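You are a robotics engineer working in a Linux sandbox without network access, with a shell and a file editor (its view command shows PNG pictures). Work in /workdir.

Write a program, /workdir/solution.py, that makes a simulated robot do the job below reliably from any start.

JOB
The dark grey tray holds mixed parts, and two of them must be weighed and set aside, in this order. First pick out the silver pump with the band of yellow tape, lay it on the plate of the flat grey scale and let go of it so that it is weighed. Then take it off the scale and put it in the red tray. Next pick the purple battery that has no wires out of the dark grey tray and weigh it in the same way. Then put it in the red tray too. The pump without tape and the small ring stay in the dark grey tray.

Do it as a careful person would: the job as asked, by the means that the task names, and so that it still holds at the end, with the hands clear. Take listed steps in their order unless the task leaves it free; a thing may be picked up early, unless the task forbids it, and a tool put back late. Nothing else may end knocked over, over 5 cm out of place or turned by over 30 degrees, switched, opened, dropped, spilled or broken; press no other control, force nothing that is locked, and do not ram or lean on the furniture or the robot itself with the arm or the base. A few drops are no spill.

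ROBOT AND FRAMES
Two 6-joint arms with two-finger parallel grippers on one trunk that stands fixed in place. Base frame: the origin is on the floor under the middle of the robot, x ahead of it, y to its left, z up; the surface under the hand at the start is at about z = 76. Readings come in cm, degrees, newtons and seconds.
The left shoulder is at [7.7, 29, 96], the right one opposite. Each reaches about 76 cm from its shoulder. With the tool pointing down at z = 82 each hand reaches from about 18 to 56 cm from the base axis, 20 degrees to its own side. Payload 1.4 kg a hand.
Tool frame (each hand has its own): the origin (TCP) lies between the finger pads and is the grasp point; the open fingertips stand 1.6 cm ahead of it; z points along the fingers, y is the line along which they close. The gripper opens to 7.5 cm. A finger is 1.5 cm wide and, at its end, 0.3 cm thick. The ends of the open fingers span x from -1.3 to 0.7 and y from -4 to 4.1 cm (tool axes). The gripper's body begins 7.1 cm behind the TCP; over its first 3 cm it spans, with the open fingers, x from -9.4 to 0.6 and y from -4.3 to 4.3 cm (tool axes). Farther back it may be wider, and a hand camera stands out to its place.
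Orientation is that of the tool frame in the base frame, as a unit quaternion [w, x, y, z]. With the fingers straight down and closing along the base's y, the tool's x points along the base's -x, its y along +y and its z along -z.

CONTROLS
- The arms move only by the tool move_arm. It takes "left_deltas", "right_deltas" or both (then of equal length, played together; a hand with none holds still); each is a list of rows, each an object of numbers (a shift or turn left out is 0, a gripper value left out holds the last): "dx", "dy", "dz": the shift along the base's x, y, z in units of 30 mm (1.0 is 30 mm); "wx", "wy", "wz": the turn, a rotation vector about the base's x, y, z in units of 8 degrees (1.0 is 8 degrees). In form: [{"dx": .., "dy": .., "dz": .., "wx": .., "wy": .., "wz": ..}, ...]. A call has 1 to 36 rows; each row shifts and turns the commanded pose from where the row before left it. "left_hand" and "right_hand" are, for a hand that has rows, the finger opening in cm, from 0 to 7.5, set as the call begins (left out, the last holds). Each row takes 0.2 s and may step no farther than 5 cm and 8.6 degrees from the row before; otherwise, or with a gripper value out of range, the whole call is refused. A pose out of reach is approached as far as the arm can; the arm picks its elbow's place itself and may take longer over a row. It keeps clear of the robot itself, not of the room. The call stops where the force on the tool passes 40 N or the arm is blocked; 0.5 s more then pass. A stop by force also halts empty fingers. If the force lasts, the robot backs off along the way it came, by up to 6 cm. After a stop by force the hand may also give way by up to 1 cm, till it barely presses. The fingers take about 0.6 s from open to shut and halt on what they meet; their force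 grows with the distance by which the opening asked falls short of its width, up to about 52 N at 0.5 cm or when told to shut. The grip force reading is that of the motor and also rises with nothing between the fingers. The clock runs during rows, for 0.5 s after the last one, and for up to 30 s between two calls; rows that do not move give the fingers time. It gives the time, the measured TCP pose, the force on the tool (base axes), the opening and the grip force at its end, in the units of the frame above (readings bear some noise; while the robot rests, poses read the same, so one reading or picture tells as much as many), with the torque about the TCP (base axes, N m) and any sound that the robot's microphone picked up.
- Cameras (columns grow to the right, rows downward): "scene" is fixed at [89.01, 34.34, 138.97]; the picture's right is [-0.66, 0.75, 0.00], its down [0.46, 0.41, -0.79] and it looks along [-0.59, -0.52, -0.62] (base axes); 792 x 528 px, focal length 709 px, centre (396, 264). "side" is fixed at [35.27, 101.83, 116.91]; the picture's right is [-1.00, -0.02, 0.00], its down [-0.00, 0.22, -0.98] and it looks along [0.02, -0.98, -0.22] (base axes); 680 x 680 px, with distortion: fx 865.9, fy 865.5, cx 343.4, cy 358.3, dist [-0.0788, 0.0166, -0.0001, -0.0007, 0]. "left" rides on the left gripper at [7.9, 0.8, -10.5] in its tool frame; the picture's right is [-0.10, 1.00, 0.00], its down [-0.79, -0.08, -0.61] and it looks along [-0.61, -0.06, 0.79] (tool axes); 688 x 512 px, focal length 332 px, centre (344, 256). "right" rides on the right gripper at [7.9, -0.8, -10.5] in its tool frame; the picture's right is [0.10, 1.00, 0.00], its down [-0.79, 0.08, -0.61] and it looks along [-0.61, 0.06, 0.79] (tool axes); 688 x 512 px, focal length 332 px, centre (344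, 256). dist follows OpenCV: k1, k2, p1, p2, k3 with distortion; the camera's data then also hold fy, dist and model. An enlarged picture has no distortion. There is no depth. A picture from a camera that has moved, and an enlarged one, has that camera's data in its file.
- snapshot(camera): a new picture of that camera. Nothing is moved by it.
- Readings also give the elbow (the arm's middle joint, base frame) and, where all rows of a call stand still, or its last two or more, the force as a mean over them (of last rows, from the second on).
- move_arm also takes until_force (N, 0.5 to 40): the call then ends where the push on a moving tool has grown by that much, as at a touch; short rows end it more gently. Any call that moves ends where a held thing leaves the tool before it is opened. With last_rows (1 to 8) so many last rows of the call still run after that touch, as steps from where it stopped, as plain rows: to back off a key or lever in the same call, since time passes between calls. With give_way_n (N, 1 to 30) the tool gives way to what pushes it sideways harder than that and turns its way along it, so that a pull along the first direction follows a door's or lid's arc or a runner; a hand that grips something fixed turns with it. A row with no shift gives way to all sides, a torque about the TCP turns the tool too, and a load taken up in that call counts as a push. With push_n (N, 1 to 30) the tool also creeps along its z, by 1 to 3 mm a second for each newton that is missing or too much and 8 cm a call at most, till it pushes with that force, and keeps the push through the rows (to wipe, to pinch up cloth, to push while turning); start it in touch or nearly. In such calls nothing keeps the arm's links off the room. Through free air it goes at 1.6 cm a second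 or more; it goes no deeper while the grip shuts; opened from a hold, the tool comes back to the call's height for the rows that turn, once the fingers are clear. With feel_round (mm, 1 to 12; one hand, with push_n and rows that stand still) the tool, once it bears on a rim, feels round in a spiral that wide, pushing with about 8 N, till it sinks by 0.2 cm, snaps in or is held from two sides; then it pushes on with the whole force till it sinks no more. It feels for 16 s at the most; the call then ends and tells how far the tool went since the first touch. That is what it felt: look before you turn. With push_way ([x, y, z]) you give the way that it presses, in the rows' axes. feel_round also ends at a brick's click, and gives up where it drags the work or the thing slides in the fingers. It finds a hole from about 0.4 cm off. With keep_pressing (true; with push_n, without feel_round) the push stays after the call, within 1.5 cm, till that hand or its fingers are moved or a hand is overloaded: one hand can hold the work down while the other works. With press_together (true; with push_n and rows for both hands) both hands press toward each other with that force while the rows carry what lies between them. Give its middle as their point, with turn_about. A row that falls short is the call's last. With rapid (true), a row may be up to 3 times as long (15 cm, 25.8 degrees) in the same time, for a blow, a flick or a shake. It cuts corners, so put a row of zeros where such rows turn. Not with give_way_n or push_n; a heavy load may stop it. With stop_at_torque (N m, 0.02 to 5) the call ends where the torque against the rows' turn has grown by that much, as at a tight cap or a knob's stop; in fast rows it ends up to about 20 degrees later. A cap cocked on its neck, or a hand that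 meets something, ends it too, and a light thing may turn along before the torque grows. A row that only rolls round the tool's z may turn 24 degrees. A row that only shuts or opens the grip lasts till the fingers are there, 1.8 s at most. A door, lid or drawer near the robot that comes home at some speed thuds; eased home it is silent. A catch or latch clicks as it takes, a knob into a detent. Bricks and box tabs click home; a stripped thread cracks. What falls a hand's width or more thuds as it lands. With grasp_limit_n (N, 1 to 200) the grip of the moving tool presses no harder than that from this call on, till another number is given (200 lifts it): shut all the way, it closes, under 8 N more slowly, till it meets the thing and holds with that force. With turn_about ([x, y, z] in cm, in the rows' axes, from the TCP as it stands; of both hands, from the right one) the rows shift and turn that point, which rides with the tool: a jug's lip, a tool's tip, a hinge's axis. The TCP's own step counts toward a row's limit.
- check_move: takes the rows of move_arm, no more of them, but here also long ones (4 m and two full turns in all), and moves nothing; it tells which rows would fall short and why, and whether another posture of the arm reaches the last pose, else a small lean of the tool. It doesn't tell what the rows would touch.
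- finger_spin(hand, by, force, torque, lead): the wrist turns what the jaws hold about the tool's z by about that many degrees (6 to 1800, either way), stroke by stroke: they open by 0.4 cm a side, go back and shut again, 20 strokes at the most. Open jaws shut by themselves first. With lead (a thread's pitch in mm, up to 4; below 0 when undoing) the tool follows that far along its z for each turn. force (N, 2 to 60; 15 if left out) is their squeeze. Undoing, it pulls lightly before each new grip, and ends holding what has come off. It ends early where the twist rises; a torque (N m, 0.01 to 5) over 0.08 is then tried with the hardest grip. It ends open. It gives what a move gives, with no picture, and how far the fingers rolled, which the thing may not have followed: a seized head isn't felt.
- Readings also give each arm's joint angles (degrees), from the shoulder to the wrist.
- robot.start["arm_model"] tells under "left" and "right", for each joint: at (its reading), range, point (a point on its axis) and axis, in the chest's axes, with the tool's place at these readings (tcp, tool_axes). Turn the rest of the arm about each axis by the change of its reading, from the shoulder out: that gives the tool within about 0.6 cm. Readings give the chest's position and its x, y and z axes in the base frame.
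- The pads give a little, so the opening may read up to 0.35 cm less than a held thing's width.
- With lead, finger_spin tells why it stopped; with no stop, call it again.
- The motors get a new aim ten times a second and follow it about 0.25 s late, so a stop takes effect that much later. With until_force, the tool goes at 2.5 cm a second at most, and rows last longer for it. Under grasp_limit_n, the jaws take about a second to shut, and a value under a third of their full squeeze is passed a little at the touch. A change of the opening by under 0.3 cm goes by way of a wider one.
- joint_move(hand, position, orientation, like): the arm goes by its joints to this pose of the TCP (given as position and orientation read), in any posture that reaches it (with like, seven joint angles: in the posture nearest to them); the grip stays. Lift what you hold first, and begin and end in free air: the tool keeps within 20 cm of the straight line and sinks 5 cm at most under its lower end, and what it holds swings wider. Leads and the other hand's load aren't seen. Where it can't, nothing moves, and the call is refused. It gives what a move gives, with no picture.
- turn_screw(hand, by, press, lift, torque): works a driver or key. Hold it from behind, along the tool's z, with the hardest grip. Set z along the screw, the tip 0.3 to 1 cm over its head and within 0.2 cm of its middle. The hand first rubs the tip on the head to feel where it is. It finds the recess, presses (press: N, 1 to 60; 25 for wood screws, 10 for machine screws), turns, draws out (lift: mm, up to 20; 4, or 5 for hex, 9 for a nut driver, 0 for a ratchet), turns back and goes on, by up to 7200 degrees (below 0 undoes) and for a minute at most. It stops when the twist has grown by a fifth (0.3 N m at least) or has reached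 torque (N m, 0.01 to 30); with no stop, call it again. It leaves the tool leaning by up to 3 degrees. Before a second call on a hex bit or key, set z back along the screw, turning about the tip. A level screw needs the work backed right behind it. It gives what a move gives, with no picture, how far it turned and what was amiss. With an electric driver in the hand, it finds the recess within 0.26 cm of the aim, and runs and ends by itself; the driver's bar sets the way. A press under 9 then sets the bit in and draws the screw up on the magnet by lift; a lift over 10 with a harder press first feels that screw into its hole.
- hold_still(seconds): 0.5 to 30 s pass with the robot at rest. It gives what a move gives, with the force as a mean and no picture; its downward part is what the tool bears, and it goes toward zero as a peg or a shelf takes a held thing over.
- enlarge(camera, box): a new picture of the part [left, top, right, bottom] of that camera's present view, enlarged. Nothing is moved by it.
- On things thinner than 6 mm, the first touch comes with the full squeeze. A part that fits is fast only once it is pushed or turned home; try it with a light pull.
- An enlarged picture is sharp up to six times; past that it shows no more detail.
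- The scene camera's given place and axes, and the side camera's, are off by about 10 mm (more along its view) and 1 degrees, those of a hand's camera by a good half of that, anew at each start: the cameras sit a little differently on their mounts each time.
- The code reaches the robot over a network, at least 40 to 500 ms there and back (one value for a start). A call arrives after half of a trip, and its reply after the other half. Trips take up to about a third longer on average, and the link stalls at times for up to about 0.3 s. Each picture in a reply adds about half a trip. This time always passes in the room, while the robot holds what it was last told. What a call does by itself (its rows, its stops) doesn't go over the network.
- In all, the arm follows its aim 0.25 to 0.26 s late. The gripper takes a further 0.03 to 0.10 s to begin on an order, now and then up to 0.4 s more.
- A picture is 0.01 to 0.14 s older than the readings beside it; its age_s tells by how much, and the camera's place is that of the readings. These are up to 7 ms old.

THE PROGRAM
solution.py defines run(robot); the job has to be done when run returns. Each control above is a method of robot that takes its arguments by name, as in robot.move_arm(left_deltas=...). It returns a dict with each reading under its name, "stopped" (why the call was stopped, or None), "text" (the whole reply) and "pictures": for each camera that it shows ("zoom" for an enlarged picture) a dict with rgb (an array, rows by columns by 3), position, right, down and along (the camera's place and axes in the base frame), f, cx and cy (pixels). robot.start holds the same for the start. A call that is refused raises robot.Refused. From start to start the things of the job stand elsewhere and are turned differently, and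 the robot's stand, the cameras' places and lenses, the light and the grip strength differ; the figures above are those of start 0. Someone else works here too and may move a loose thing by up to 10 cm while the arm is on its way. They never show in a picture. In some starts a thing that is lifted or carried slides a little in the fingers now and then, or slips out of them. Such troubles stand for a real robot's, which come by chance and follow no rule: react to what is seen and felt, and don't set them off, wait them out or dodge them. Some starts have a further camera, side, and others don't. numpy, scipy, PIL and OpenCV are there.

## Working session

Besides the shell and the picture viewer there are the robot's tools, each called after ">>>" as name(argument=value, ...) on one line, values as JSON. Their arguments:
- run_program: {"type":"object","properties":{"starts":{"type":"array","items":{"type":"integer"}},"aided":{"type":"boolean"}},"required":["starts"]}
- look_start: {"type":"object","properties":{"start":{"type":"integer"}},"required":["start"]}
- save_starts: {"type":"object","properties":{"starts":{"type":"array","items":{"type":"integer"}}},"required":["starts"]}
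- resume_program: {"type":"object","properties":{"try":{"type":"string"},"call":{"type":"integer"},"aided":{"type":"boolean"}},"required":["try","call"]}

Start 0 reads:
t: 0.0
left_position: [30.87, 12.33, 99.2]
left_orientation: [0.001, 0.002, 1.0, -0.005]
left_wrist_force: [1.0, 0.0, 0.5]
left_torque: [-0.03, -0.02, 0.06]
left_gripper_width: 7.51
left_gripper_force: 0.1
left_joint angles: [30.9, 15.1, 0.0, 84.6, 79.9, 89.6, 30.7]
left_elbow: [13.29, 25.5, 121.35]
right_position: [30.88, -12.72, 99.13]
right_orientation: [0.001, -0.002, 1.0, -0.003]
right_wrist_force: [-0.3, -0.2, 1.1]
right_torque: [0.01, -0.02, 0.03]
right_gripper_width: 7.51
right_gripper_force: 0.0
right_joint angles: [30.7, 15.0, 0.0, 84.9, 80.1, 90.3, 30.5]
right_elbow: [13.48, -25.59, 121.29]
chest position: [-0.0, -0.0, 95.99]
chest axes: [[1.0, -0.0002, 0.0], [0.0002, 1.0, 0.0], [0.0, 0.0, 1.0]]
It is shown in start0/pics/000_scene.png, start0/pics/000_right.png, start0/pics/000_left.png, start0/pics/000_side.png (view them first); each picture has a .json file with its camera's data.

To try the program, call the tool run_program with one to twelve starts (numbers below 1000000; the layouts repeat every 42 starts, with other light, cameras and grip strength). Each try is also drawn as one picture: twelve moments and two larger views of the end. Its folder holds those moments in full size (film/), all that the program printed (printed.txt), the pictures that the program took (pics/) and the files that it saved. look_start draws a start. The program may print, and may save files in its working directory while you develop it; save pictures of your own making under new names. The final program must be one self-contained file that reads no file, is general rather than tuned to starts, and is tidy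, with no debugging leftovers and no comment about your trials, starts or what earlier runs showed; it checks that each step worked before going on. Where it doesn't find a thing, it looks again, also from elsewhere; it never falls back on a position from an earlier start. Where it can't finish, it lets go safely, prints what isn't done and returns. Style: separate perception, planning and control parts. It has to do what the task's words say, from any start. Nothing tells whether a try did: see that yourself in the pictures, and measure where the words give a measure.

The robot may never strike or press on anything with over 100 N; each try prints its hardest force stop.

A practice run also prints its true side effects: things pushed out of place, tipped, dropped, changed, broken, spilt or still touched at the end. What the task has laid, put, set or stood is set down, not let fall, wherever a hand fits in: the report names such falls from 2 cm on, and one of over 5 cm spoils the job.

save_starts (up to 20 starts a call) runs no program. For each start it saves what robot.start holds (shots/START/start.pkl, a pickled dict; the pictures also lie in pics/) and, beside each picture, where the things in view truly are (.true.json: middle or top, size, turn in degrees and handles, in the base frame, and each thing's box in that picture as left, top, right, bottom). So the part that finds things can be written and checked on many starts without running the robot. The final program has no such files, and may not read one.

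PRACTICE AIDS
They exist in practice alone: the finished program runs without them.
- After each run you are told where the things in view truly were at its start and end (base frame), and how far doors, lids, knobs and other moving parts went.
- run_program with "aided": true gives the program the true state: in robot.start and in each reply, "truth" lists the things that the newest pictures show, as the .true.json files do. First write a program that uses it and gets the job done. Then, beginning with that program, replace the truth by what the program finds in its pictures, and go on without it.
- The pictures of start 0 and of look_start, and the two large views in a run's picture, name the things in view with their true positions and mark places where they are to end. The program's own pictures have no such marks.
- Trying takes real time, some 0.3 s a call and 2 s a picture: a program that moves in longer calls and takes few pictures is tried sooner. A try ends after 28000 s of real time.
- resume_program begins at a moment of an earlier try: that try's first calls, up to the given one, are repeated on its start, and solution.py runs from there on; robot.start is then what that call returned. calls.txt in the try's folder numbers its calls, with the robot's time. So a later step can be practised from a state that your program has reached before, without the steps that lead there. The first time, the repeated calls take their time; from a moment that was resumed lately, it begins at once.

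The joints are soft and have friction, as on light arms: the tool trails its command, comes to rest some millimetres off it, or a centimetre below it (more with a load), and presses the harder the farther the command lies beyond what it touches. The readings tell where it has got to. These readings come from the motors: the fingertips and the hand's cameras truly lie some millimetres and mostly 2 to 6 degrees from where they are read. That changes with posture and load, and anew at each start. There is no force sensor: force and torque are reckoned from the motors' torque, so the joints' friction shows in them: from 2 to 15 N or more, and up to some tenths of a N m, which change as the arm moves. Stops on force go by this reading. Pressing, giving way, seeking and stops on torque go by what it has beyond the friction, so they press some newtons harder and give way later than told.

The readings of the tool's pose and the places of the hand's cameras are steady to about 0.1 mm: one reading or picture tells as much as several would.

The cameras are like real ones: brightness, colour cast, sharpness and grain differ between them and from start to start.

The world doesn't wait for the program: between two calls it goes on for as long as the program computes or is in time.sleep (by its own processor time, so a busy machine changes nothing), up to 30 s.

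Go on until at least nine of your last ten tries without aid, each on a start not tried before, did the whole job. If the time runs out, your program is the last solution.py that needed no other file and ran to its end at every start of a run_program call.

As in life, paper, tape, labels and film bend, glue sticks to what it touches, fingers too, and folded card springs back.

```bash
cd /workdir; ls -laR . | head -60; nproc; free -g; python3 -c "import cv2, scipy, numpy, sys; print(cv2.__version__, scipy.__version__, numpy.__version__, sys.version)"; pip list 2>/dev/null
```

```text
.:
total 16
drwxr-xr-x  4 agent agent 4096 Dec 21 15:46 .
drwxr-xr-x 22 root  root  4096 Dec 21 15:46 ..
drwxr-xr-x  2 agent agent 4096 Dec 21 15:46 pics
drwxr-xr-x  3 agent agent 4096 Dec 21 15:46 start0

./pics:
total 8
drwxr-xr-x 2 agent agent 4096 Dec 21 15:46 .
drwxr-xr-x 4 agent agent 4096 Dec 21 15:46 ..

./start0:
total 12
drwxr-xr-x 3 agent agent 4096 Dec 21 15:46 .
drwxr-xr-x 4 agent agent 4096 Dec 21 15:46 ..
drwxr-xr-x 2 agent agent 4096 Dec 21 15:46 pics

./start0/pics:
total 1904
drwxr-xr-x 2 agent agent   4096 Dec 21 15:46 .
drwxr-xr-x 3 agent agent   4096 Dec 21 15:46 ..
-rw-r--r-- 1 agent agent    197 Jan  1  1970 000_left.json
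-rw-r--r-- 1 agent agent 429274 Jan  1  1970 000_left.png
-rw-r--r-- 1 agent agent    197 Jan  1  1970 000_right.json
-rw-r--r-- 1 agent agent 427598 Jan  1  1970 000_right.png
-rw-r--r-- 1 agent agent    196 Jan  1  1970 000_scene.json
-rw-r--r-- 1 agent agent 522879 Jan  1  1970 000_scene.png
-rw-r--r-- 1 agent agent    278 Jan  1  1970 000_side.json
-rw-r--r-- 1 agent agent 538868 Jan  1  1970 000_side.png
2
               total        used        free      shared  buff/cache   available
Mem:               3           0           3           0           0           3
Swap:              0           0           0
4.12.0 1.16.1 2.3.5 3.13.15 (main, Aug  5 2026, 12:25:43) [GCC 15.3.0]
```

View /workdir/start0/pics/000_scene.png

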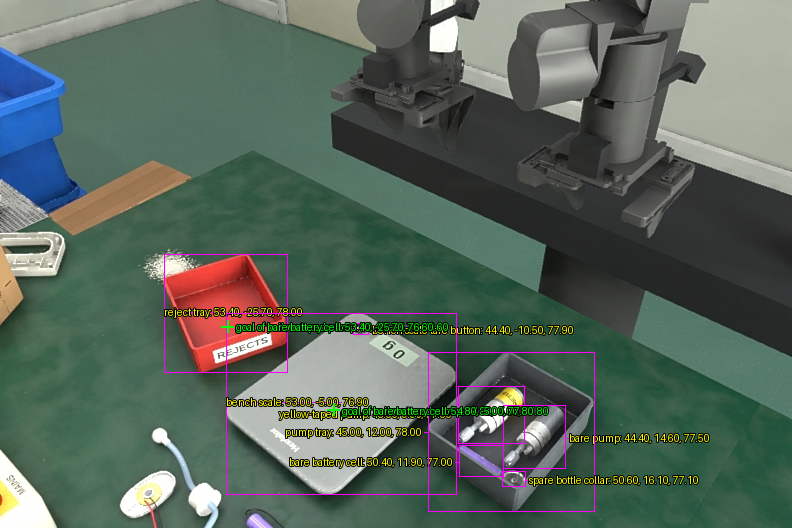

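View /workdir/start0/pics/000_right.png

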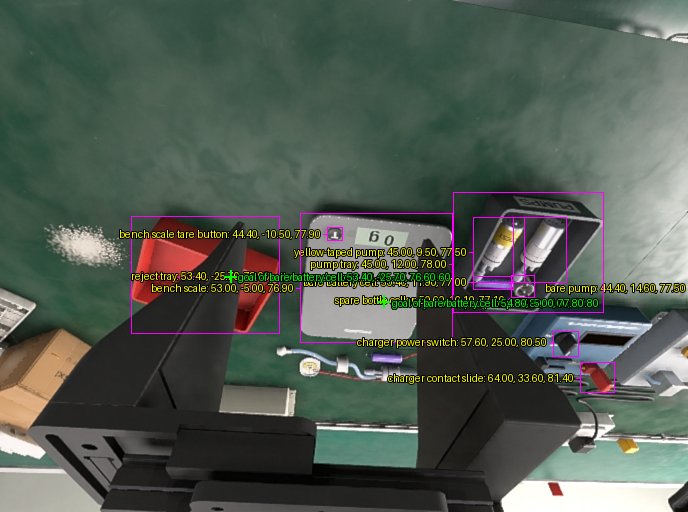

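View /workdir/start0/pics/000_left.png

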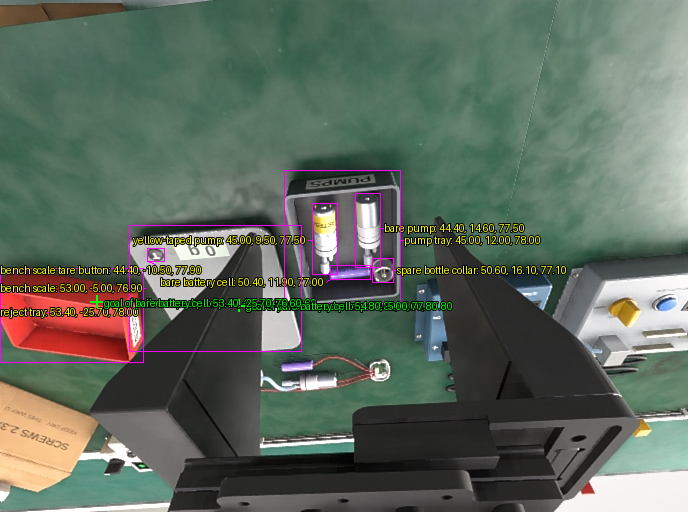

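View /workdir/start0/pics/000_side.png

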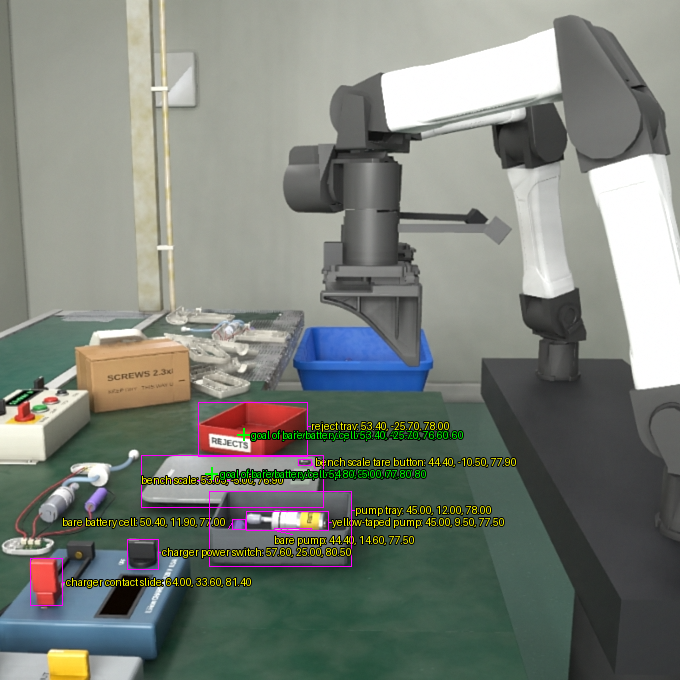

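>>> save_starts(starts=[0,1,2,3,4,5,6,7,8,9,10,11,12,13,14,15,16,17,18,19])

```text
shots/0: start.pkl, pics/000_scene.true.json, pics/000_right.true.json, pics/000_left.true.json, pics/000_side.true.json
shots/1: start.pkl, pics/000_scene.true.json, pics/000_right.true.json, pics/000_left.true.json, pics/000_side.true.json
shots/2: start.pkl, pics/000_scene.true.json, pics/000_right.true.json, pics/000_left.true.json, pics/000_side.true.json
shots/3: start.pkl, pics/000_scene.true.json, pics/000_right.true.json, pics/000_left.true.json, pics/000_side.true.json
shots/4: start.pkl, pics/000_scene.true.json, pics/000_right.true.json, pics/000_left.true.json, pics/000_side.true.json
shots/5: start.pkl, pics/000_scene.true.json, pics/000_right.true.json, pics/000_left.true.json, pics/000_side.true.json
shots/6: start.pkl, pics/000_scene.true.json, pics/000_right.true.json, pics/000_left.true.json, pics/000_side.true.json
shots/7: start.pkl, pics/000_scene.true.json, pics/000_right.true.json, pics/000_left.true.json, pics/000_side.true.json
shots/8: start.pkl, pics/000_scene.true.json, pics/000_right.true.json, pics/000_left.true.json, pics/000_side.true.json
shots/9: start.pkl, pics/000_scene.true.json, pics/000_right.true.json, pics/000_left.true.json, pics/000_side.true.json
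shots/10: start.pkl, pics/000_scene.true.json, pics/000_right.true.json, pics/000_left.true.json, pics/000_side.true.json
shots/11: start.pkl, pics/000_scene.true.json, pics/000_right.true.json, pics/000_left.true.json, pics/000_side.true.json
shots/12: start.pkl, pics/000_scene.true.json, pics/000_right.true.json, pics/000_left.true.json, pics/000_side.true.json
shots/13: start.pkl, pics/000_scene.true.json, pics/000_right.true.json, pics/000_left.true.json, pics/000_side.true.json
shots/14: start.pkl, pics/000_scene.true.json, pics/000_right.true.json, pics/000_left.true.json, pics/000_side.true.json
shots/15: start.pkl, pics/000_scene.true.json, pics/000_right.true.json, pics/000_left.true.json, pics/000_side.true.json
shots/16: start.pkl, pics/000_scene.true.json, pics/000_right.true.json, pics/000_left.true.json, pics/000_side.true.json
shots/17: start.pkl, pics/000_scene.true.json, pics/000_right.true.json, pics/000_left.true.json, pics/000_side.true.json
shots/18: start.pkl, pics/000_scene.true.json, pics/000_right.true.json, pics/000_left.true.json, pics/000_side.true.json
shots/19: start.pkl, pics/000_scene.true.json, pics/000_right.true.json, pics/000_left.true.json, pics/000_side.true.json
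```

```bash
cd /workdir; cat start0/pics/*.json; ls -R . | head -60; python3 -c "
import pkgutil; print(sorted(m.name for m in pkgutil.iter_modules() if 'site-packages' in str(m.module_finder)))"
```

```text
{"position": [22.92, 13.18, 109.7], "right": [0.1016, 0.9948, -0.0089], "down": [0.7856, -0.0747, 0.6142], "along": [0.6103, -0.0695, -0.7892], "f": 332.1, "cx": 344.0, "cy": 256.0, "age_s": 0.019}{"position": [22.86, -13.46, 109.59], "right": [-0.1002, 0.995, -0.0053], "down": [0.7853, 0.0823, 0.6136], "along": [0.6109, 0.0574, -0.7896], "f": 332.1, "cx": 344.0, "cy": 256.0, "age_s": 0.044}{"position": [89.01, 34.34, 138.97], "right": [-0.6606, 0.7508, 0.0], "down": [0.4643, 0.4086, -0.7858], "along": [-0.5899, -0.5191, -0.6185], "f": 709.4, "cx": 396.0, "cy": 264.0, "age_s": 0.076}{"position": [35.27, 101.83, 116.91], "right": [-0.9998, -0.0213, 0.0], "down": [-0.0046, 0.2154, -0.9765], "along": [0.0208, -0.9763, -0.2155], "f": 865.9, "cx": 343.4, "cy": 358.3, "fy": 865.5, "dist": [-0.0788, 0.0166, -0.0001, -0.0007, 0], "model": "radial", "age_s": 0.087}.:
pics
shots
start0

./pics:

./shots:
0
1
10
11
12
13
14
15
16
17
18
19
2
3
4
5
6
7
8
9

./shots/0:
pics
start.pkl

./shots/0/pics:
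000_left.json
000_left.png
000_left.true.json
000_right.json
000_right.png
000_right.true.json
000_scene.json
000_scene.png
000_scene.true.json
000_side.json
000_side.png
000_side.true.json

./shots/1:
pics
start.pkl

./shots/1/pics:
000_left.json
000_left.png
000_left.true.json
000_right.json
000_right.png
000_right.true.json
000_scene.json
000_scene.png
['OpenGL', 'PIL', 'absl', 'etils', 'fsspec', 'glfw', 'importlib_resources', 'mujoco', 'numpy', 'scipy', 'typing_extensions', 'zipp']
```

>>> save_starts(starts=[20,21,22,23,24,25,26,27,28,29])

```text
shots/20: start.pkl, pics/000_scene.true.json, pics/000_right.true.json, pics/000_left.true.json, pics/000_side.true.json
shots/21: start.pkl, pics/000_scene.true.json, pics/000_right.true.json, pics/000_left.true.json, pics/000_side.true.json
shots/22: start.pkl, pics/000_scene.true.json, pics/000_right.true.json, pics/000_left.true.json, pics/000_side.true.json
shots/23: start.pkl, pics/000_scene.true.json, pics/000_right.true.json, pics/000_left.true.json, pics/000_side.true.json
shots/24: start.pkl, pics/000_scene.true.json, pics/000_right.true.json, pics/000_left.true.json, pics/000_side.true.json
shots/25: start.pkl, pics/000_scene.true.json, pics/000_right.true.json, pics/000_left.true.json, pics/000_side.true.json
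shots/26: start.pkl, pics/000_scene.true.json, pics/000_right.true.json, pics/000_left.true.json, pics/000_side.true.json
shots/27: start.pkl, pics/000_scene.true.json, pics/000_right.true.json, pics/000_left.true.json, pics/000_side.true.json
shots/28: start.pkl, pics/000_scene.true.json, pics/000_right.true.json, pics/000_left.true.json, pics/000_side.true.json
shots/29: start.pkl, pics/000_scene.true.json, pics/000_right.true.json, pics/000_left.true.json, pics/000_side.true.json
```

```bash
cd /workdir; cat shots/0/pics/000_left.true.json; echo; python3 -c "
import pickle,pprint
s=pickle.load(open('shots/0/start.pkl','rb'))
for k,v in s.items():
    if k=='pictures':
        for c,p in v.items(): print(c,{a:(b.shape if hasattr(b,'shape') else b) for a,b in p.items()})
    else: print(k, repr(v))
"
```

```text
{"time_s": 0.0, "things": [{"name": "yellow-taped pump", "centre": [45.0, 9.5, 77.5], "size": [9.4, 2.4, 2.4], "yaw": -4.0, "tilt": 0, "foot_top_z": [76.3, 78.7], "box": [312, 203, 337, 274]}, {"name": "bench scale pan", "top": [54.8, -5.0, 77.8], "size": [14.6, 14.0], "yaw": -90.0}, {"name": "reject tray", "centre": [53.4, -25.7, 78.0], "size": [11.5, 15.0, 4.0], "yaw": 158.0, "tilt": 0, "foot_top_z": [76.0, 80.0], "box": [0, 268, 143, 362]}, {"name": "bare battery cell", "centre": [50.4, 11.9, 77.0], "size": [5.0, 1.5, 1.4], "yaw": -89.0, "tilt": 0, "foot_top_z": [76.3, 77.7], "box": [330, 265, 370, 279]}, {"name": "bare pump", "centre": [44.4, 14.6, 77.5], "size": [9.4, 2.4, 2.4], "yaw": 0.0, "tilt": 0, "foot_top_z": [76.3, 78.7], "box": [355, 193, 380, 267]}, {"name": "bench scale tare button", "centre": [44.4, -10.5, 77.9], "handles": [[44.4, -10.5, 78.1]], "moves": "slides", "axis": [0.0, 0.0, -1.0], "now": -0.0, "shut_open": [0.0, 0.2], "box": [147, 248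, 164, 261]}, {"name": "pump tray", "centre": [45.0, 12.0, 78.0], "size": [11.5, 15.0, 4.0], "yaw": -90.0, "tilt": 0, "foot_top_z": [76.0, 80.0], "box": [284, 170, 400, 303]}, {"name": "spare bottle collar", "centre": [50.6, 16.1, 77.1], "size": [2.7, 2.7, 1.7], "yaw": -90.0, "tilt": 0, "foot_top_z": [76.3, 78.0], "box": [372, 258, 393, 282]}, {"name": "bench scale", "centre": [53.0, -5.0, 76.9], "size": [17.0, 22.0, 1.8], "yaw": -90.0, "tilt": 0, "foot_top_z": [76.0, 77.8], "box": [129, 225, 301, 351]}, {"name": "charger power switch", "centre": [57.6, 25.0, 80.5], "handles": [[57.6, 25.0, 81.1]], "moves": "turns", "axis": [0.0, 0.0, -1.0], "pivot": [57.6, 25.0, 79.5], "now": 0.0, "shut_open": [0.0, 90.0]}, {"name": "charger contact slide", "centre": [64.0, 33.6, 81.4], "handles": [[64.0, 33.8, 82.7]], "moves": "slides", "axis": [0.0, 1.0, 0.0], "now": 1.6, "shut_open": [0.0, 1.6]}]}
stopped None
text 't: 0.0\nleft_position: [30.87, 12.33, 99.2]\nleft_orientation: [0.001, 0.002, 1.0, -0.005]\nleft_wrist_force: [1.0, 0.0, 0.5]\nleft_torque: [-0.03, -0.02, 0.06]\nleft_gripper_width: 7.51\nleft_gripper_force: 0.1\nleft_joint angles: [30.9, 15.1, 0.0, 84.6, 79.9, 89.6, 30.7]\nleft_elbow: [13.29, 25.5, 121.35]\nright_position: [30.88, -12.72, 99.13]\nright_orientation: [0.001, -0.002, 1.0, -0.003]\nright_wrist_force: [-0.3, -0.2, 1.1]\nright_torque: [0.01, -0.02, 0.03]\nright_gripper_width: 7.51\nright_gripper_force: 0.0\nright_joint angles: [30.7, 15.0, 0.0, 84.9, 80.1, 90.3, 30.5]\nright_elbow: [13.48, -25.59, 121.29]\nchest position: [-0.0, -0.0, 95.99]\nchest axes: [[1.0, -0.0002, 0.0], [0.0002, 1.0, 0.0], [0.0, 0.0, 1.0]]'
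t 0.0
left_position [30.87, 12.33, 99.2]
left_orientation [0.001, 0.002, 1.0, -0.005]
left_wrist_force [1.0, 0.0, 0.5]
left_torque [-0.03, -0.02, 0.06]
left_gripper_width 7.51
left_gripper_force 0.1
left_joint angles [30.9, 15.1, 0.0, 84.6, 79.9, 89.6, 30.7]
left_elbow [13.29, 25.5, 121.35]
right_position [30.88, -12.72, 99.13]
right_orientation [0.001, -0.002, 1.0, -0.003]
right_wrist_force [-0.3, -0.2, 1.1]
right_torque [0.01, -0.02, 0.03]
right_gripper_width 7.51
right_gripper_force 0.0
right_joint angles [30.7, 15.0, 0.0, 84.9, 80.1, 90.3, 30.5]
right_elbow [13.48, -25.59, 121.29]
chest position [-0.0, -0.0, 95.99]
chest axes [[1.0, -0.0002, 0.0], [0.0002, 1.0, 0.0], [0.0, 0.0, 1.0]]
scene {'position': (3,), 'right': (3,), 'down': (3,), 'along': (3,), 'f': 709.4, 'cx': 396.0, 'cy': 264.0, 'age_s': 0.076, 'rgb': (528, 792, 3)}
right {'position': (3,), 'right': (3,), 'down': (3,), 'along': (3,), 'f': 332.1, 'cx': 344.0, 'cy': 256.0, 'age_s': 0.044, 'rgb': (512, 688, 3)}
left {'position': (3,), 'right': (3,), 'down': (3,), 'along': (3,), 'f': 332.1, 'cx': 344.0, 'cy': 256.0, 'age_s': 0.019, 'rgb': (512, 688, 3)}
side {'position': (3,), 'right': (3,), 'down': (3,), 'along': (3,), 'f': 865.9, 'cx': 343.4, 'cy': 358.3, 'fy': 865.5, 'dist': (5,), 'model': 'radial', 'age_s': 0.087, 'rgb': (680, 680, 3)}
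arm_model {'left': {'at': [30.91, 15.14, 0.0, 84.65, 79.86, 89.56, 30.71], 'range': [[-148.0, 173.0], [-88.0, 118.0], [0.0, 0.0], [2.0, 175.0], [-88.0, 88.0], [2.0, 178.0], [-118.0, 118.0]], 'point': [[6.0, 30.0, -4.09], [7.71, 28.97, 0.0], [7.71, 28.97, 0.0], [13.63, 25.43, 25.48], [35.22, 12.5, 27.23], [38.65, 10.45, 19.85], [35.26, 12.45, 16.3]], 'axis': [[0.0, 0.0, -1.0], [0.5138, 0.8579, 0.0], [0.0, 0.0, 0.0], [0.5138, 0.8579, 0.0], [0.5138, 0.8579, 0.0], [0.8579, -0.5137, 0.006], [-0.0013, 0.0096, 1.0]], 'slides': [False, False, False, False, False, False, False], 'tcp': [30.88, 12.34, 3.2], 'tool_axes': [[-1.0, 0.0036, -0.0013], [0.0037, 0.9999, -0.0096], [0.0013, -0.0096, -1.0]]}, 'right': {'at': [30.75, 15.04, 0.0, 84.92, 80.09, 90.35, 30.55], 'range': [[-148.0, 173.0], [-88.0, 118.0], [0.0, 0.0], [2.0, 175.0], [-88.0, 88.0], [2.0, 178.0], [-118.0, 118.0]], 'point': [[6.0, -30.0, -4.09], [7.72, -28.98, 0.0], [7.72, -28.98, 0.0], [13.61, -25.47, 25.5], [35.24, -12.61, 27.17], [38.63, -10.59, 19.76], [35.24, -12.63, 16.24]], 'axis': [[0.0, 0.0, 1.0], [-0.5112, 0.8594, 0.0], [0.0, 0.0, 0.0], [-0.5112, 0.8594, 0.0], [-0.5112, 0.8594, 0.0], [-0.8594, -0.5112, 0.0009], [0.0023, -0.0057, -1.0]], 'slides': [False, False, False, False, False, False, False], 'tcp': [30.87, -12.72, 3.13], 'tool_axes': [[-1.0, -0.0035, -0.0023], [-0.0035, 1.0, -0.0057], [0.0023, -0.0057, -1.0]]}}
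```

```bash
cd /workdir; mkdir -p dev; cat > dev/common.py <<'E'
import pickle, json, glob, os, numpy as np, cv2
def load(s): return pickle.load(open(f'/workdir/shots/{s}/start.pkl','rb'))
def truth(s):
    T={}
    for f in glob.glob(f'/workdir/shots/{s}/pics/*.true.json'):
        for t in json.load(open(f))['things']: T[t['name']]=t
    return T
def mosaic(ims,cols,path,labels=None):
    h=max(i.shape[0] for i in ims); w=max(i.shape[1] for i in ims)
    rows=(len(ims)+cols-1)//cols
    M=np.zeros((rows*h,cols*w,3),np.uint8)
    for k,i in enumerate(ims):
        i=np.ascontiguousarray(i).copy()
        if labels: cv2.putText(i,str(labels[k]),(4,16),0,0.55,(255,255,0),2)
        M[k//cols*h:k//cols*h+i.shape[0],k%cols*w:k%cols*w+i.shape[1]]=i
    cv2.imwrite(path,M[...,::-1])
E
cd dev; python3 -c "
from common import *
for s in range(30):
    T=truth(s); S=load(s)
    print(s, list(S['pictures']), S['left_position'],S['right_position'],S['chest position'])
    for n in ['pump tray','yellow-taped pump','bare pump','bare battery cell','spare bottle collar','bench scale','bench scale pan','reject tray']:
        t=T.get(n)
        if t: print('    ',n,t.get('centre',t.get('top')),t['size'],t['yaw'],t.get('tilt'))
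" | head -150
python3 -c "
from common import *
for k in range(3):
  ss=range(k*10,k*10+10)
  mosaic([cv2.resize(load(s)['pictures']['scene']['rgb'],None,fx=.62,fy=.62,interpolation=cv2.INTER_AREA) for s in ss],4,f'/tmp/sc{k}.png',list(ss))
  mosaic([cv2.resize(load(s)['pictures']['left']['rgb'],None,fx=.7,fy=.7,interpolation=cv2.INTER_AREA) for s in ss],4,f'/tmp/le{k}.png',list(ss))
"
```

```text
0 ['scene', 'right', 'left', 'side'] [30.87, 12.33, 99.2] [30.88, -12.72, 99.13] [-0.0, -0.0, 95.99]
     pump tray [45.0, 12.0, 78.0] [11.5, 15.0, 4.0] -90.0 0
     yellow-taped pump [45.0, 9.5, 77.5] [9.4, 2.4, 2.4] -4.0 0
     bare pump [44.4, 14.6, 77.5] [9.4, 2.4, 2.4] 0.0 0
     bare battery cell [50.4, 11.9, 77.0] [5.0, 1.5, 1.4] -89.0 0
     spare bottle collar [50.6, 16.1, 77.1] [2.7, 2.7, 1.7] -90.0 0
     bench scale [53.0, -5.0, 76.9] [17.0, 22.0, 1.8] -90.0 0
     bench scale pan [54.8, -5.0, 77.8] [14.6, 14.0] -90.0 None
     reject tray [53.4, -25.7, 78.0] [11.5, 15.0, 4.0] 158.0 0
1 ['scene', 'right', 'left', 'side'] [28.9, 42.23, 98.97] [29.08, -16.21, 102.38] [0.01, 0.0, 96.01]
     pump tray [45.0, 7.0, 78.0] [11.5, 15.0, 4.0] -90.0 0
     yellow-taped pump [45.0, 4.5, 77.5] [9.4, 2.4, 2.4] -4.0 0
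     bare pump [44.4, 9.6, 77.5] [9.4, 2.4, 2.4] 0.0 0
     bare battery cell [50.4, 6.9, 77.0] [5.0, 1.5, 1.4] -89.0 0
     spare bottle collar [50.6, 11.1, 77.1] [2.7, 2.7, 1.7] -90.0 0
     bench scale [53.0, -10.0, 76.9] [17.0, 22.0, 1.8] -90.0 0
     bench scale pan [54.8, -10.0, 77.8] [14.6, 14.0] -90.0 None
     reject tray [50.3, -40.9, 78.0] [11.5, 15.0, 4.0] 50.0 0
2 ['scene', 'right', 'left', 'side'] [28.92, 16.16, 99.15] [26.3, -7.34, 99.15] [-0.01, 0.01, 96.0]
     pump tray [40.0, 17.0, 78.0] [11.5, 15.0, 4.0] -90.0 0
     yellow-taped pump [40.0, 14.5, 77.5] [9.4, 2.4, 2.4] -4.0 0
     bare pump [39.4, 19.6, 77.5] [9.4, 2.4, 2.4] 0.0 0
     bare battery cell [45.4, 16.9, 77.0] [5.0, 1.5, 1.4] -89.0 0
     spare bottle collar [45.6, 21.1, 77.1] [2.7, 2.7, 1.7] -90.0 0
     bench scale [48.0, 0.0, 76.9] [17.0, 22.0, 1.8] -90.0 0
     bench scale pan [49.8, 0.0, 77.8] [14.6, 14.0] -90.0 None
     reject tray [28.1, -16.5, 78.0] [11.5, 15.0, 4.0] 1.0 0
3 ['scene', 'right', 'left', 'side'] [27.31, 45.12, 98.99] [30.27, -13.84, 99.16] [-0.01, -0.01, 95.99]
     pump tray [50.0, 12.0, 78.0] [11.5, 15.0, 4.0] -90.0 0
     yellow-taped pump [50.0, 9.5, 77.5] [9.4, 2.4, 2.4] -4.0 0
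     bare pump [49.4, 14.6, 77.5] [9.4, 2.4, 2.4] 0.0 0
     bare battery cell [55.4, 11.9, 77.0] [5.0, 1.5, 1.4] -89.0 0
     bench scale [58.0, -5.0, 76.9] [17.0, 22.0, 1.8] -90.0 0
     bench scale pan [59.8, -5.0, 77.8] [14.6, 14.0] -90.0 None
     reject tray [49.5, -29.4, 78.0] [11.5, 15.0, 4.0] 154.0 0
4 ['scene', 'right', 'left', 'side'] [28.34, 43.27, 98.8] [29.79, -14.89, 99.09] [0.01, -0.0, 96.0]
     pump tray [45.0, 7.0, 78.0] [11.5, 15.0, 4.0] -90.0 0
     yellow-taped pump [45.0, 4.5, 77.5] [9.4, 2.4, 2.4] -4.0 0
     bare pump [44.4, 9.6, 77.5] [9.4, 2.4, 2.4] 0.0 0
     bare battery cell [50.4, 6.9, 77.0] [5.0, 1.5, 1.4] -89.0 0
     spare bottle collar [50.6, 11.1, 77.1] [2.7, 2.7, 1.7] -90.0 0
     bench scale [53.0, -10.0, 76.9] [17.0, 22.0, 1.8] -90.0 0
     bench scale pan [54.8, -10.0, 77.8] [14.6, 14.0] -90.0 None
     reject tray [55.9, -29.8, 78.0] [11.5, 15.0, 4.0] 141.0 0
5 ['scene', 'right', 'left', 'side'] [27.34, 45.15, 98.98] [29.24, -15.91, 99.09] [0.01, -0.02, 95.98]
     pump tray [50.0, 12.0, 78.0] [11.5, 15.0, 4.0] -90.0 0
     yellow-taped pump [50.0, 9.5, 77.5] [9.4, 2.4, 2.4] -4.0 0
     bare pump [49.4, 14.6, 77.5] [9.4, 2.4, 2.4] 0.0 0
     bare battery cell [55.4, 11.9, 77.0] [5.0, 1.5, 1.4] -89.0 0
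     bench scale [58.0, -5.0, 76.9] [17.0, 22.0, 1.8] -90.0 0
     bench scale pan [59.8, -5.0, 77.8] [14.6, 14.0] -90.0 None
     reject tray [56.8, -29.0, 78.0] [11.5, 15.0, 4.0] 61.0 0
6 ['scene', 'right', 'left', 'side'] [29.49, 15.83, 99.13] [30.65, -13.06, 99.18] [0.01, 0.0, 96.0]
     pump tray [45.0, 17.0, 78.0] [11.5, 15.0, 4.0] -90.0 0
     yellow-taped pump [45.0, 14.5, 77.5] [9.4, 2.4, 2.4] -4.0 0
     bare pump [44.4, 19.6, 77.5] [9.4, 2.4, 2.4] 0.0 0
     bare battery cell [50.4, 16.9, 77.0] [5.0, 1.5, 1.4] -89.0 0
     spare bottle collar [50.6, 21.1, 77.1] [2.7, 2.7, 1.7] -90.0 0
     bench scale [53.0, 0.0, 76.9] [17.0, 22.0, 1.8] -90.0 0
     bench scale pan [54.8, 0.0, 77.8] [14.6, 14.0] -90.0 None
     reject tray [57.7, -18.5, 78.0] [11.5, 15.0, 4.0] -67.0 0
7 ['scene', 'right', 'left', 'side'] [26.02, 29.59, 98.99] [27.16, 1.27, 99.22] [0.0, -0.01, 96.01]
     pump tray [26.9, 36.8, 78.0] [11.5, 15.0, 4.0] -45.0 0
     yellow-taped pump [28.6, 35.0, 77.5] [9.4, 2.4, 2.4] 41.0 0
     bare pump [24.6, 38.2, 77.5] [9.4, 2.4, 2.4] 45.0 0
     bare battery cell [30.8, 40.5, 77.0] [5.0, 1.5, 1.4] -44.0 0
     spare bottle collar [27.9, 43.6, 77.1] [2.7, 2.7, 1.7] -45.0 0
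     bench scale [44.5, 30.4, 76.9] [17.0, 22.0, 1.8] -45.0 0
     bench scale pan [45.8, 31.7, 77.8] [14.6, 14.0] -45.0 None
     reject tray [41.6, 2.2, 78.0] [11.5, 15.0, 4.0] -178.0 0
8 ['scene', 'right', 'left', 'side'] [28.6, 42.88, 98.88] [31.74, -23.36, 99.12] [0.01, -0.0, 96.0]
     pump tray [50.0, 7.0, 78.0] [11.5, 15.0, 4.0] -90.0 0
     yellow-taped pump [50.0, 4.5, 77.5] [9.4, 2.4, 2.4] -4.0 0
     bare pump [49.4, 9.6, 77.5] [9.4, 2.4, 2.4] 0.0 0
     bare battery cell [55.4, 6.9, 77.0] [5.0, 1.5, 1.4] -89.0 0
     bench scale [58.0, -10.0, 76.9] [17.0, 22.0, 1.8] -90.0 0
     bench scale pan [59.8, -10.0, 77.8] [14.6, 14.0] -90.0 None
     reject tray [58.2, -38.2, 78.0] [11.5, 15.0, 4.0] -85.0 0
9 ['scene', 'right', 'left', 'side'] [25.47, 47.26, 101.32] [25.7, -8.78, 102.34] [-0.01, 0.01, 96.0]
     pump tray [45.0, 17.0, 78.0] [11.5, 15.0, 4.0] -90.0 0
     yellow-taped pump [45.0, 14.5, 77.5] [9.4, 2.4, 2.4] -4.0 0
     bare pump [44.4, 19.6, 77.5] [9.4, 2.4, 2.4] 0.0 0
     bare battery cell [50.4, 16.9, 77.0] [5.0, 1.5, 1.4] -89.0 0
     spare bottle collar [50.6, 21.1, 77.1] [2.7, 2.7, 1.7] -90.0 0
     bench scale [53.0, 0.0, 76.9] [17.0, 22.0, 1.8] -90.0 0
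     bench scale pan [54.8, 0.0, 77.8] [14.6, 14.0] -90.0 None
     reject tray [48.7, -21.3, 78.0] [11.5, 15.0, 4.0] 141.0 0
10 ['scene', 'right', 'left', 'side'] [28.72, 42.49, 99.11] [28.08, -17.93, 102.43] [0.0, -0.0, 95.99]
     pump tray [45.0, 7.0, 78.0] [11.5, 15.0, 4.0] -90.0 0
     yellow-taped pump [45.0, 4.5, 77.5] [9.4, 2.4, 2.4] -4.0 0
     bare pump [44.4, 9.6, 77.5] [9.4, 2.4, 2.4] 0.0 0
     bare battery cell [50.4, 6.9, 77.0] [5.0, 1.5, 1.4] -89.0 0
     spare bottle collar [50.6, 11.1, 77.1] [2.7, 2.7, 1.7] -90.0 0
     bench scale [53.0, -10.0, 76.9] [17.0, 22.0, 1.8] -90.0 0
     bench scale pan [54.8, -10.0, 77.8] [14.6, 14.0] -90.0 None
     reject tray [37.7, -35.3, 78.0] [11.5, 15.0, 4.0] -121.0 0
11 ['scene', 'right', 'left', 'side'] [27.1, 45.24, 98.94] [30.39, -13.76, 99.15] [0.01, 0.0, 96.0]
     pump tray [50.0, 12.0, 78.0] [11.5, 15.0, 4.0] -90.0 0
     yellow-taped pump [50.0, 9.5, 77.5] [9.4, 2.4, 2.4] -4.0 0
     bare pump [49.4, 14.6, 77.5] [9.4, 2.4, 2.4] 0.0 0
     bare battery cell [55.4, 11.9, 77.0] [5.0, 1.5, 1.4] -89.0 0
     bench scale [58.0, -5.0, 76.9] [17.0, 22.0, 1.8] -90.0 0
     bench scale pan [59.8, -5.0, 77.8] [14.6, 14.0] -90.0 None
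     reject tray [38.6, -27.6, 78.0] [11.5, 15.0, 4.0] -155.0 0
12 ['scene', 'right', 'left', 'side'] [26.74, 29.35, 99.13] [27.12, 1.52, 99.3] [0.01, -0.01, 96.01]
     pump tray [26.9, 36.8, 78.0] [11.5, 15.0, 4.0] -45.0 0
     yellow-taped pump [28.6, 35.0, 77.5] [9.4, 2.4, 2.4] 41.0 0
     bare pump [24.6, 38.2, 77.5] [9.4, 2.4, 2.4] 45.0 0
     bare battery cell [30.8, 40.5, 77.0] [5.0, 1.5, 1.4] -44.0 0
     spare bottle collar [27.9, 43.6, 77.1] [2.7, 2.7, 1.7] -45.0 0
     bench scale [44.5, 30.4, 76.9] [17.0, 22.0, 1.8] -45.0 0
     bench scale pan [45.8, 31.7, 77.8] [14.6, 14.0] -45.0 None
     reject tray [45.3, 3.6, 78.0] [11.5, 15.0, 4.0] -86.0 0
13 ['scene', 'right', 'left', 'side'] [30.35, 13.54, 99.16] [29.24, -15.85, 99.12] [0.01, -0.0, 96.01]
     pump tray [50.0, 12.0, 78.0] [11.5, 15.0, 4.0] -90.0 0
     yellow-taped pump [50.0, 9.5, 77.5] [9.4, 2.4, 2.4] -4.0 0
     bare pump [49.4, 14.6, 77.5] [9.4, 2.4, 2.4] 0.0 0
     bare battery cell [55.4, 11.9, 77.0] [5.0, 1.5, 1.4] -89.0 0
     spare bottle collar [55.6, 16.1, 77.1] [2.7, 2.7, 1.7] -90.0 0
     bench scale [58.0, -5.0, 76.9] [17.0, 22.0, 1.8] -90.0 0
     bench scale pan [59.8, -5.0, 77.8] [14.6, 14.0] -90.0 None
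     reject tray [49.8, -27.0, 78.0] [11.5, 15.0, 4.0] -14.0 0
14 ['scene', 'right', 'left', 'side'] [28.41, 42.75, 98.89] [28.55, -17.29, 99.16] [-0.01, -0.01, 95.99]
     pump tray [40.0, 7.0, 78.0] [11.5, 15.0, 4.0] -90.0 0
     yellow-taped pump [40.0, 4.5, 77.5] [9.4, 2.4, 2.4] -4.0 0
     bare pump [39.4, 9.6, 77.5] [9.4, 2.4, 2.4] 0.0 0
     bare battery cell [45.4, 6.9, 77.0] [5.0, 1.5, 1.4] -89.0 0
     spare bottle collar [45.6, 11.1, 77.1] [2.7, 2.7, 1.7] -90.0 0
     bench scale [48.0, -10.0, 76.9] [17.0, 22.0, 1.8] -90.0 0
     bench scale pan [49.8, -10.0, 77.8] [14.6, 14.0] -90.0 None
     reject tray [40.9, -28.9, 78.0] [11.5, 15.0, 4.0] -14.0 0
15 ['scene', 'right', 'left', 'side'] [26.91, 45.22, 98.91] [29.22, -15.92, 99.1] [-0.0, -0.01, 96.0]
     pump tray [45.0, 12.0, 78.0] [11.5, 15.0, 4.0] -90.0 0
     yellow-taped pump [45.0, 9.5, 77.5] [9.4, 2.4, 2.4] -4.0 0
     bare pump [44.4, 14.6, 77.5] [9.4, 2.4, 2.4] 0.0 0
     bare battery cell [50.4, 11.9, 77.0] [5.0, 1.5, 1.4] -89.0 0
     spare bottle collar [50.6, 16.1, 77.1] [2.7, 2.7, 1.7] -90.0 0
     bench scale [53.0, -5.0, 76.9] [17.0, 22.0, 1.8] -90.0 0
     bench scale pan [54.8, -5.0, 77.8] [14.6, 14.0] -90.0 None
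     reject tray [44.0, -24.5, 78.0] [11.5, 15.0, 4.0] -43.0 0
16 ['scene', 'right', 'left', 'side'] [25.44, 46.9, 100.97] [26.07, -8.33, 99.12] [-0.01, 0.0, 95.98]
     pump tray [50.0, 17.0, 78.0] [11.5, 15.0, 4.0] -90.0 0
     yellow-taped pump [50.0, 14.5, 77.5] [9.4, 2.4, 2.4] -4.0 0
     bare pump [49.4, 19.6, 77.5] [9.4, 2.4, 2.4] 0.0 0
     bare battery cell [55.4, 16.9, 77.0] [5.0, 1.5, 1.4] -89.0 0
     bench scale [58.0, 0.0, 76.9] [17.0, 22.0, 1.8] -90.0 0
     bench scale pan [59.8, 0.0, 77.8] [14.6, 14.0] -90.0 None
     reject tray [60.9, -21.5, 78.0] [11.5, 15.0, 4.0] 117.0 0
17 ['scene', 'right', 'left', 'side'] [28.85, 42.51, 98.9] [31.55, -23.49, 99.13] [-0.01, 0.0, 95.98]
     pump tray [45.0, 7.0, 78.0] [11.5, 15.0, 4.0] -90.0 0Exception ignored on flushing sys.stdout:
BrokenPipeError: [Errno 32] Broken pipe
```

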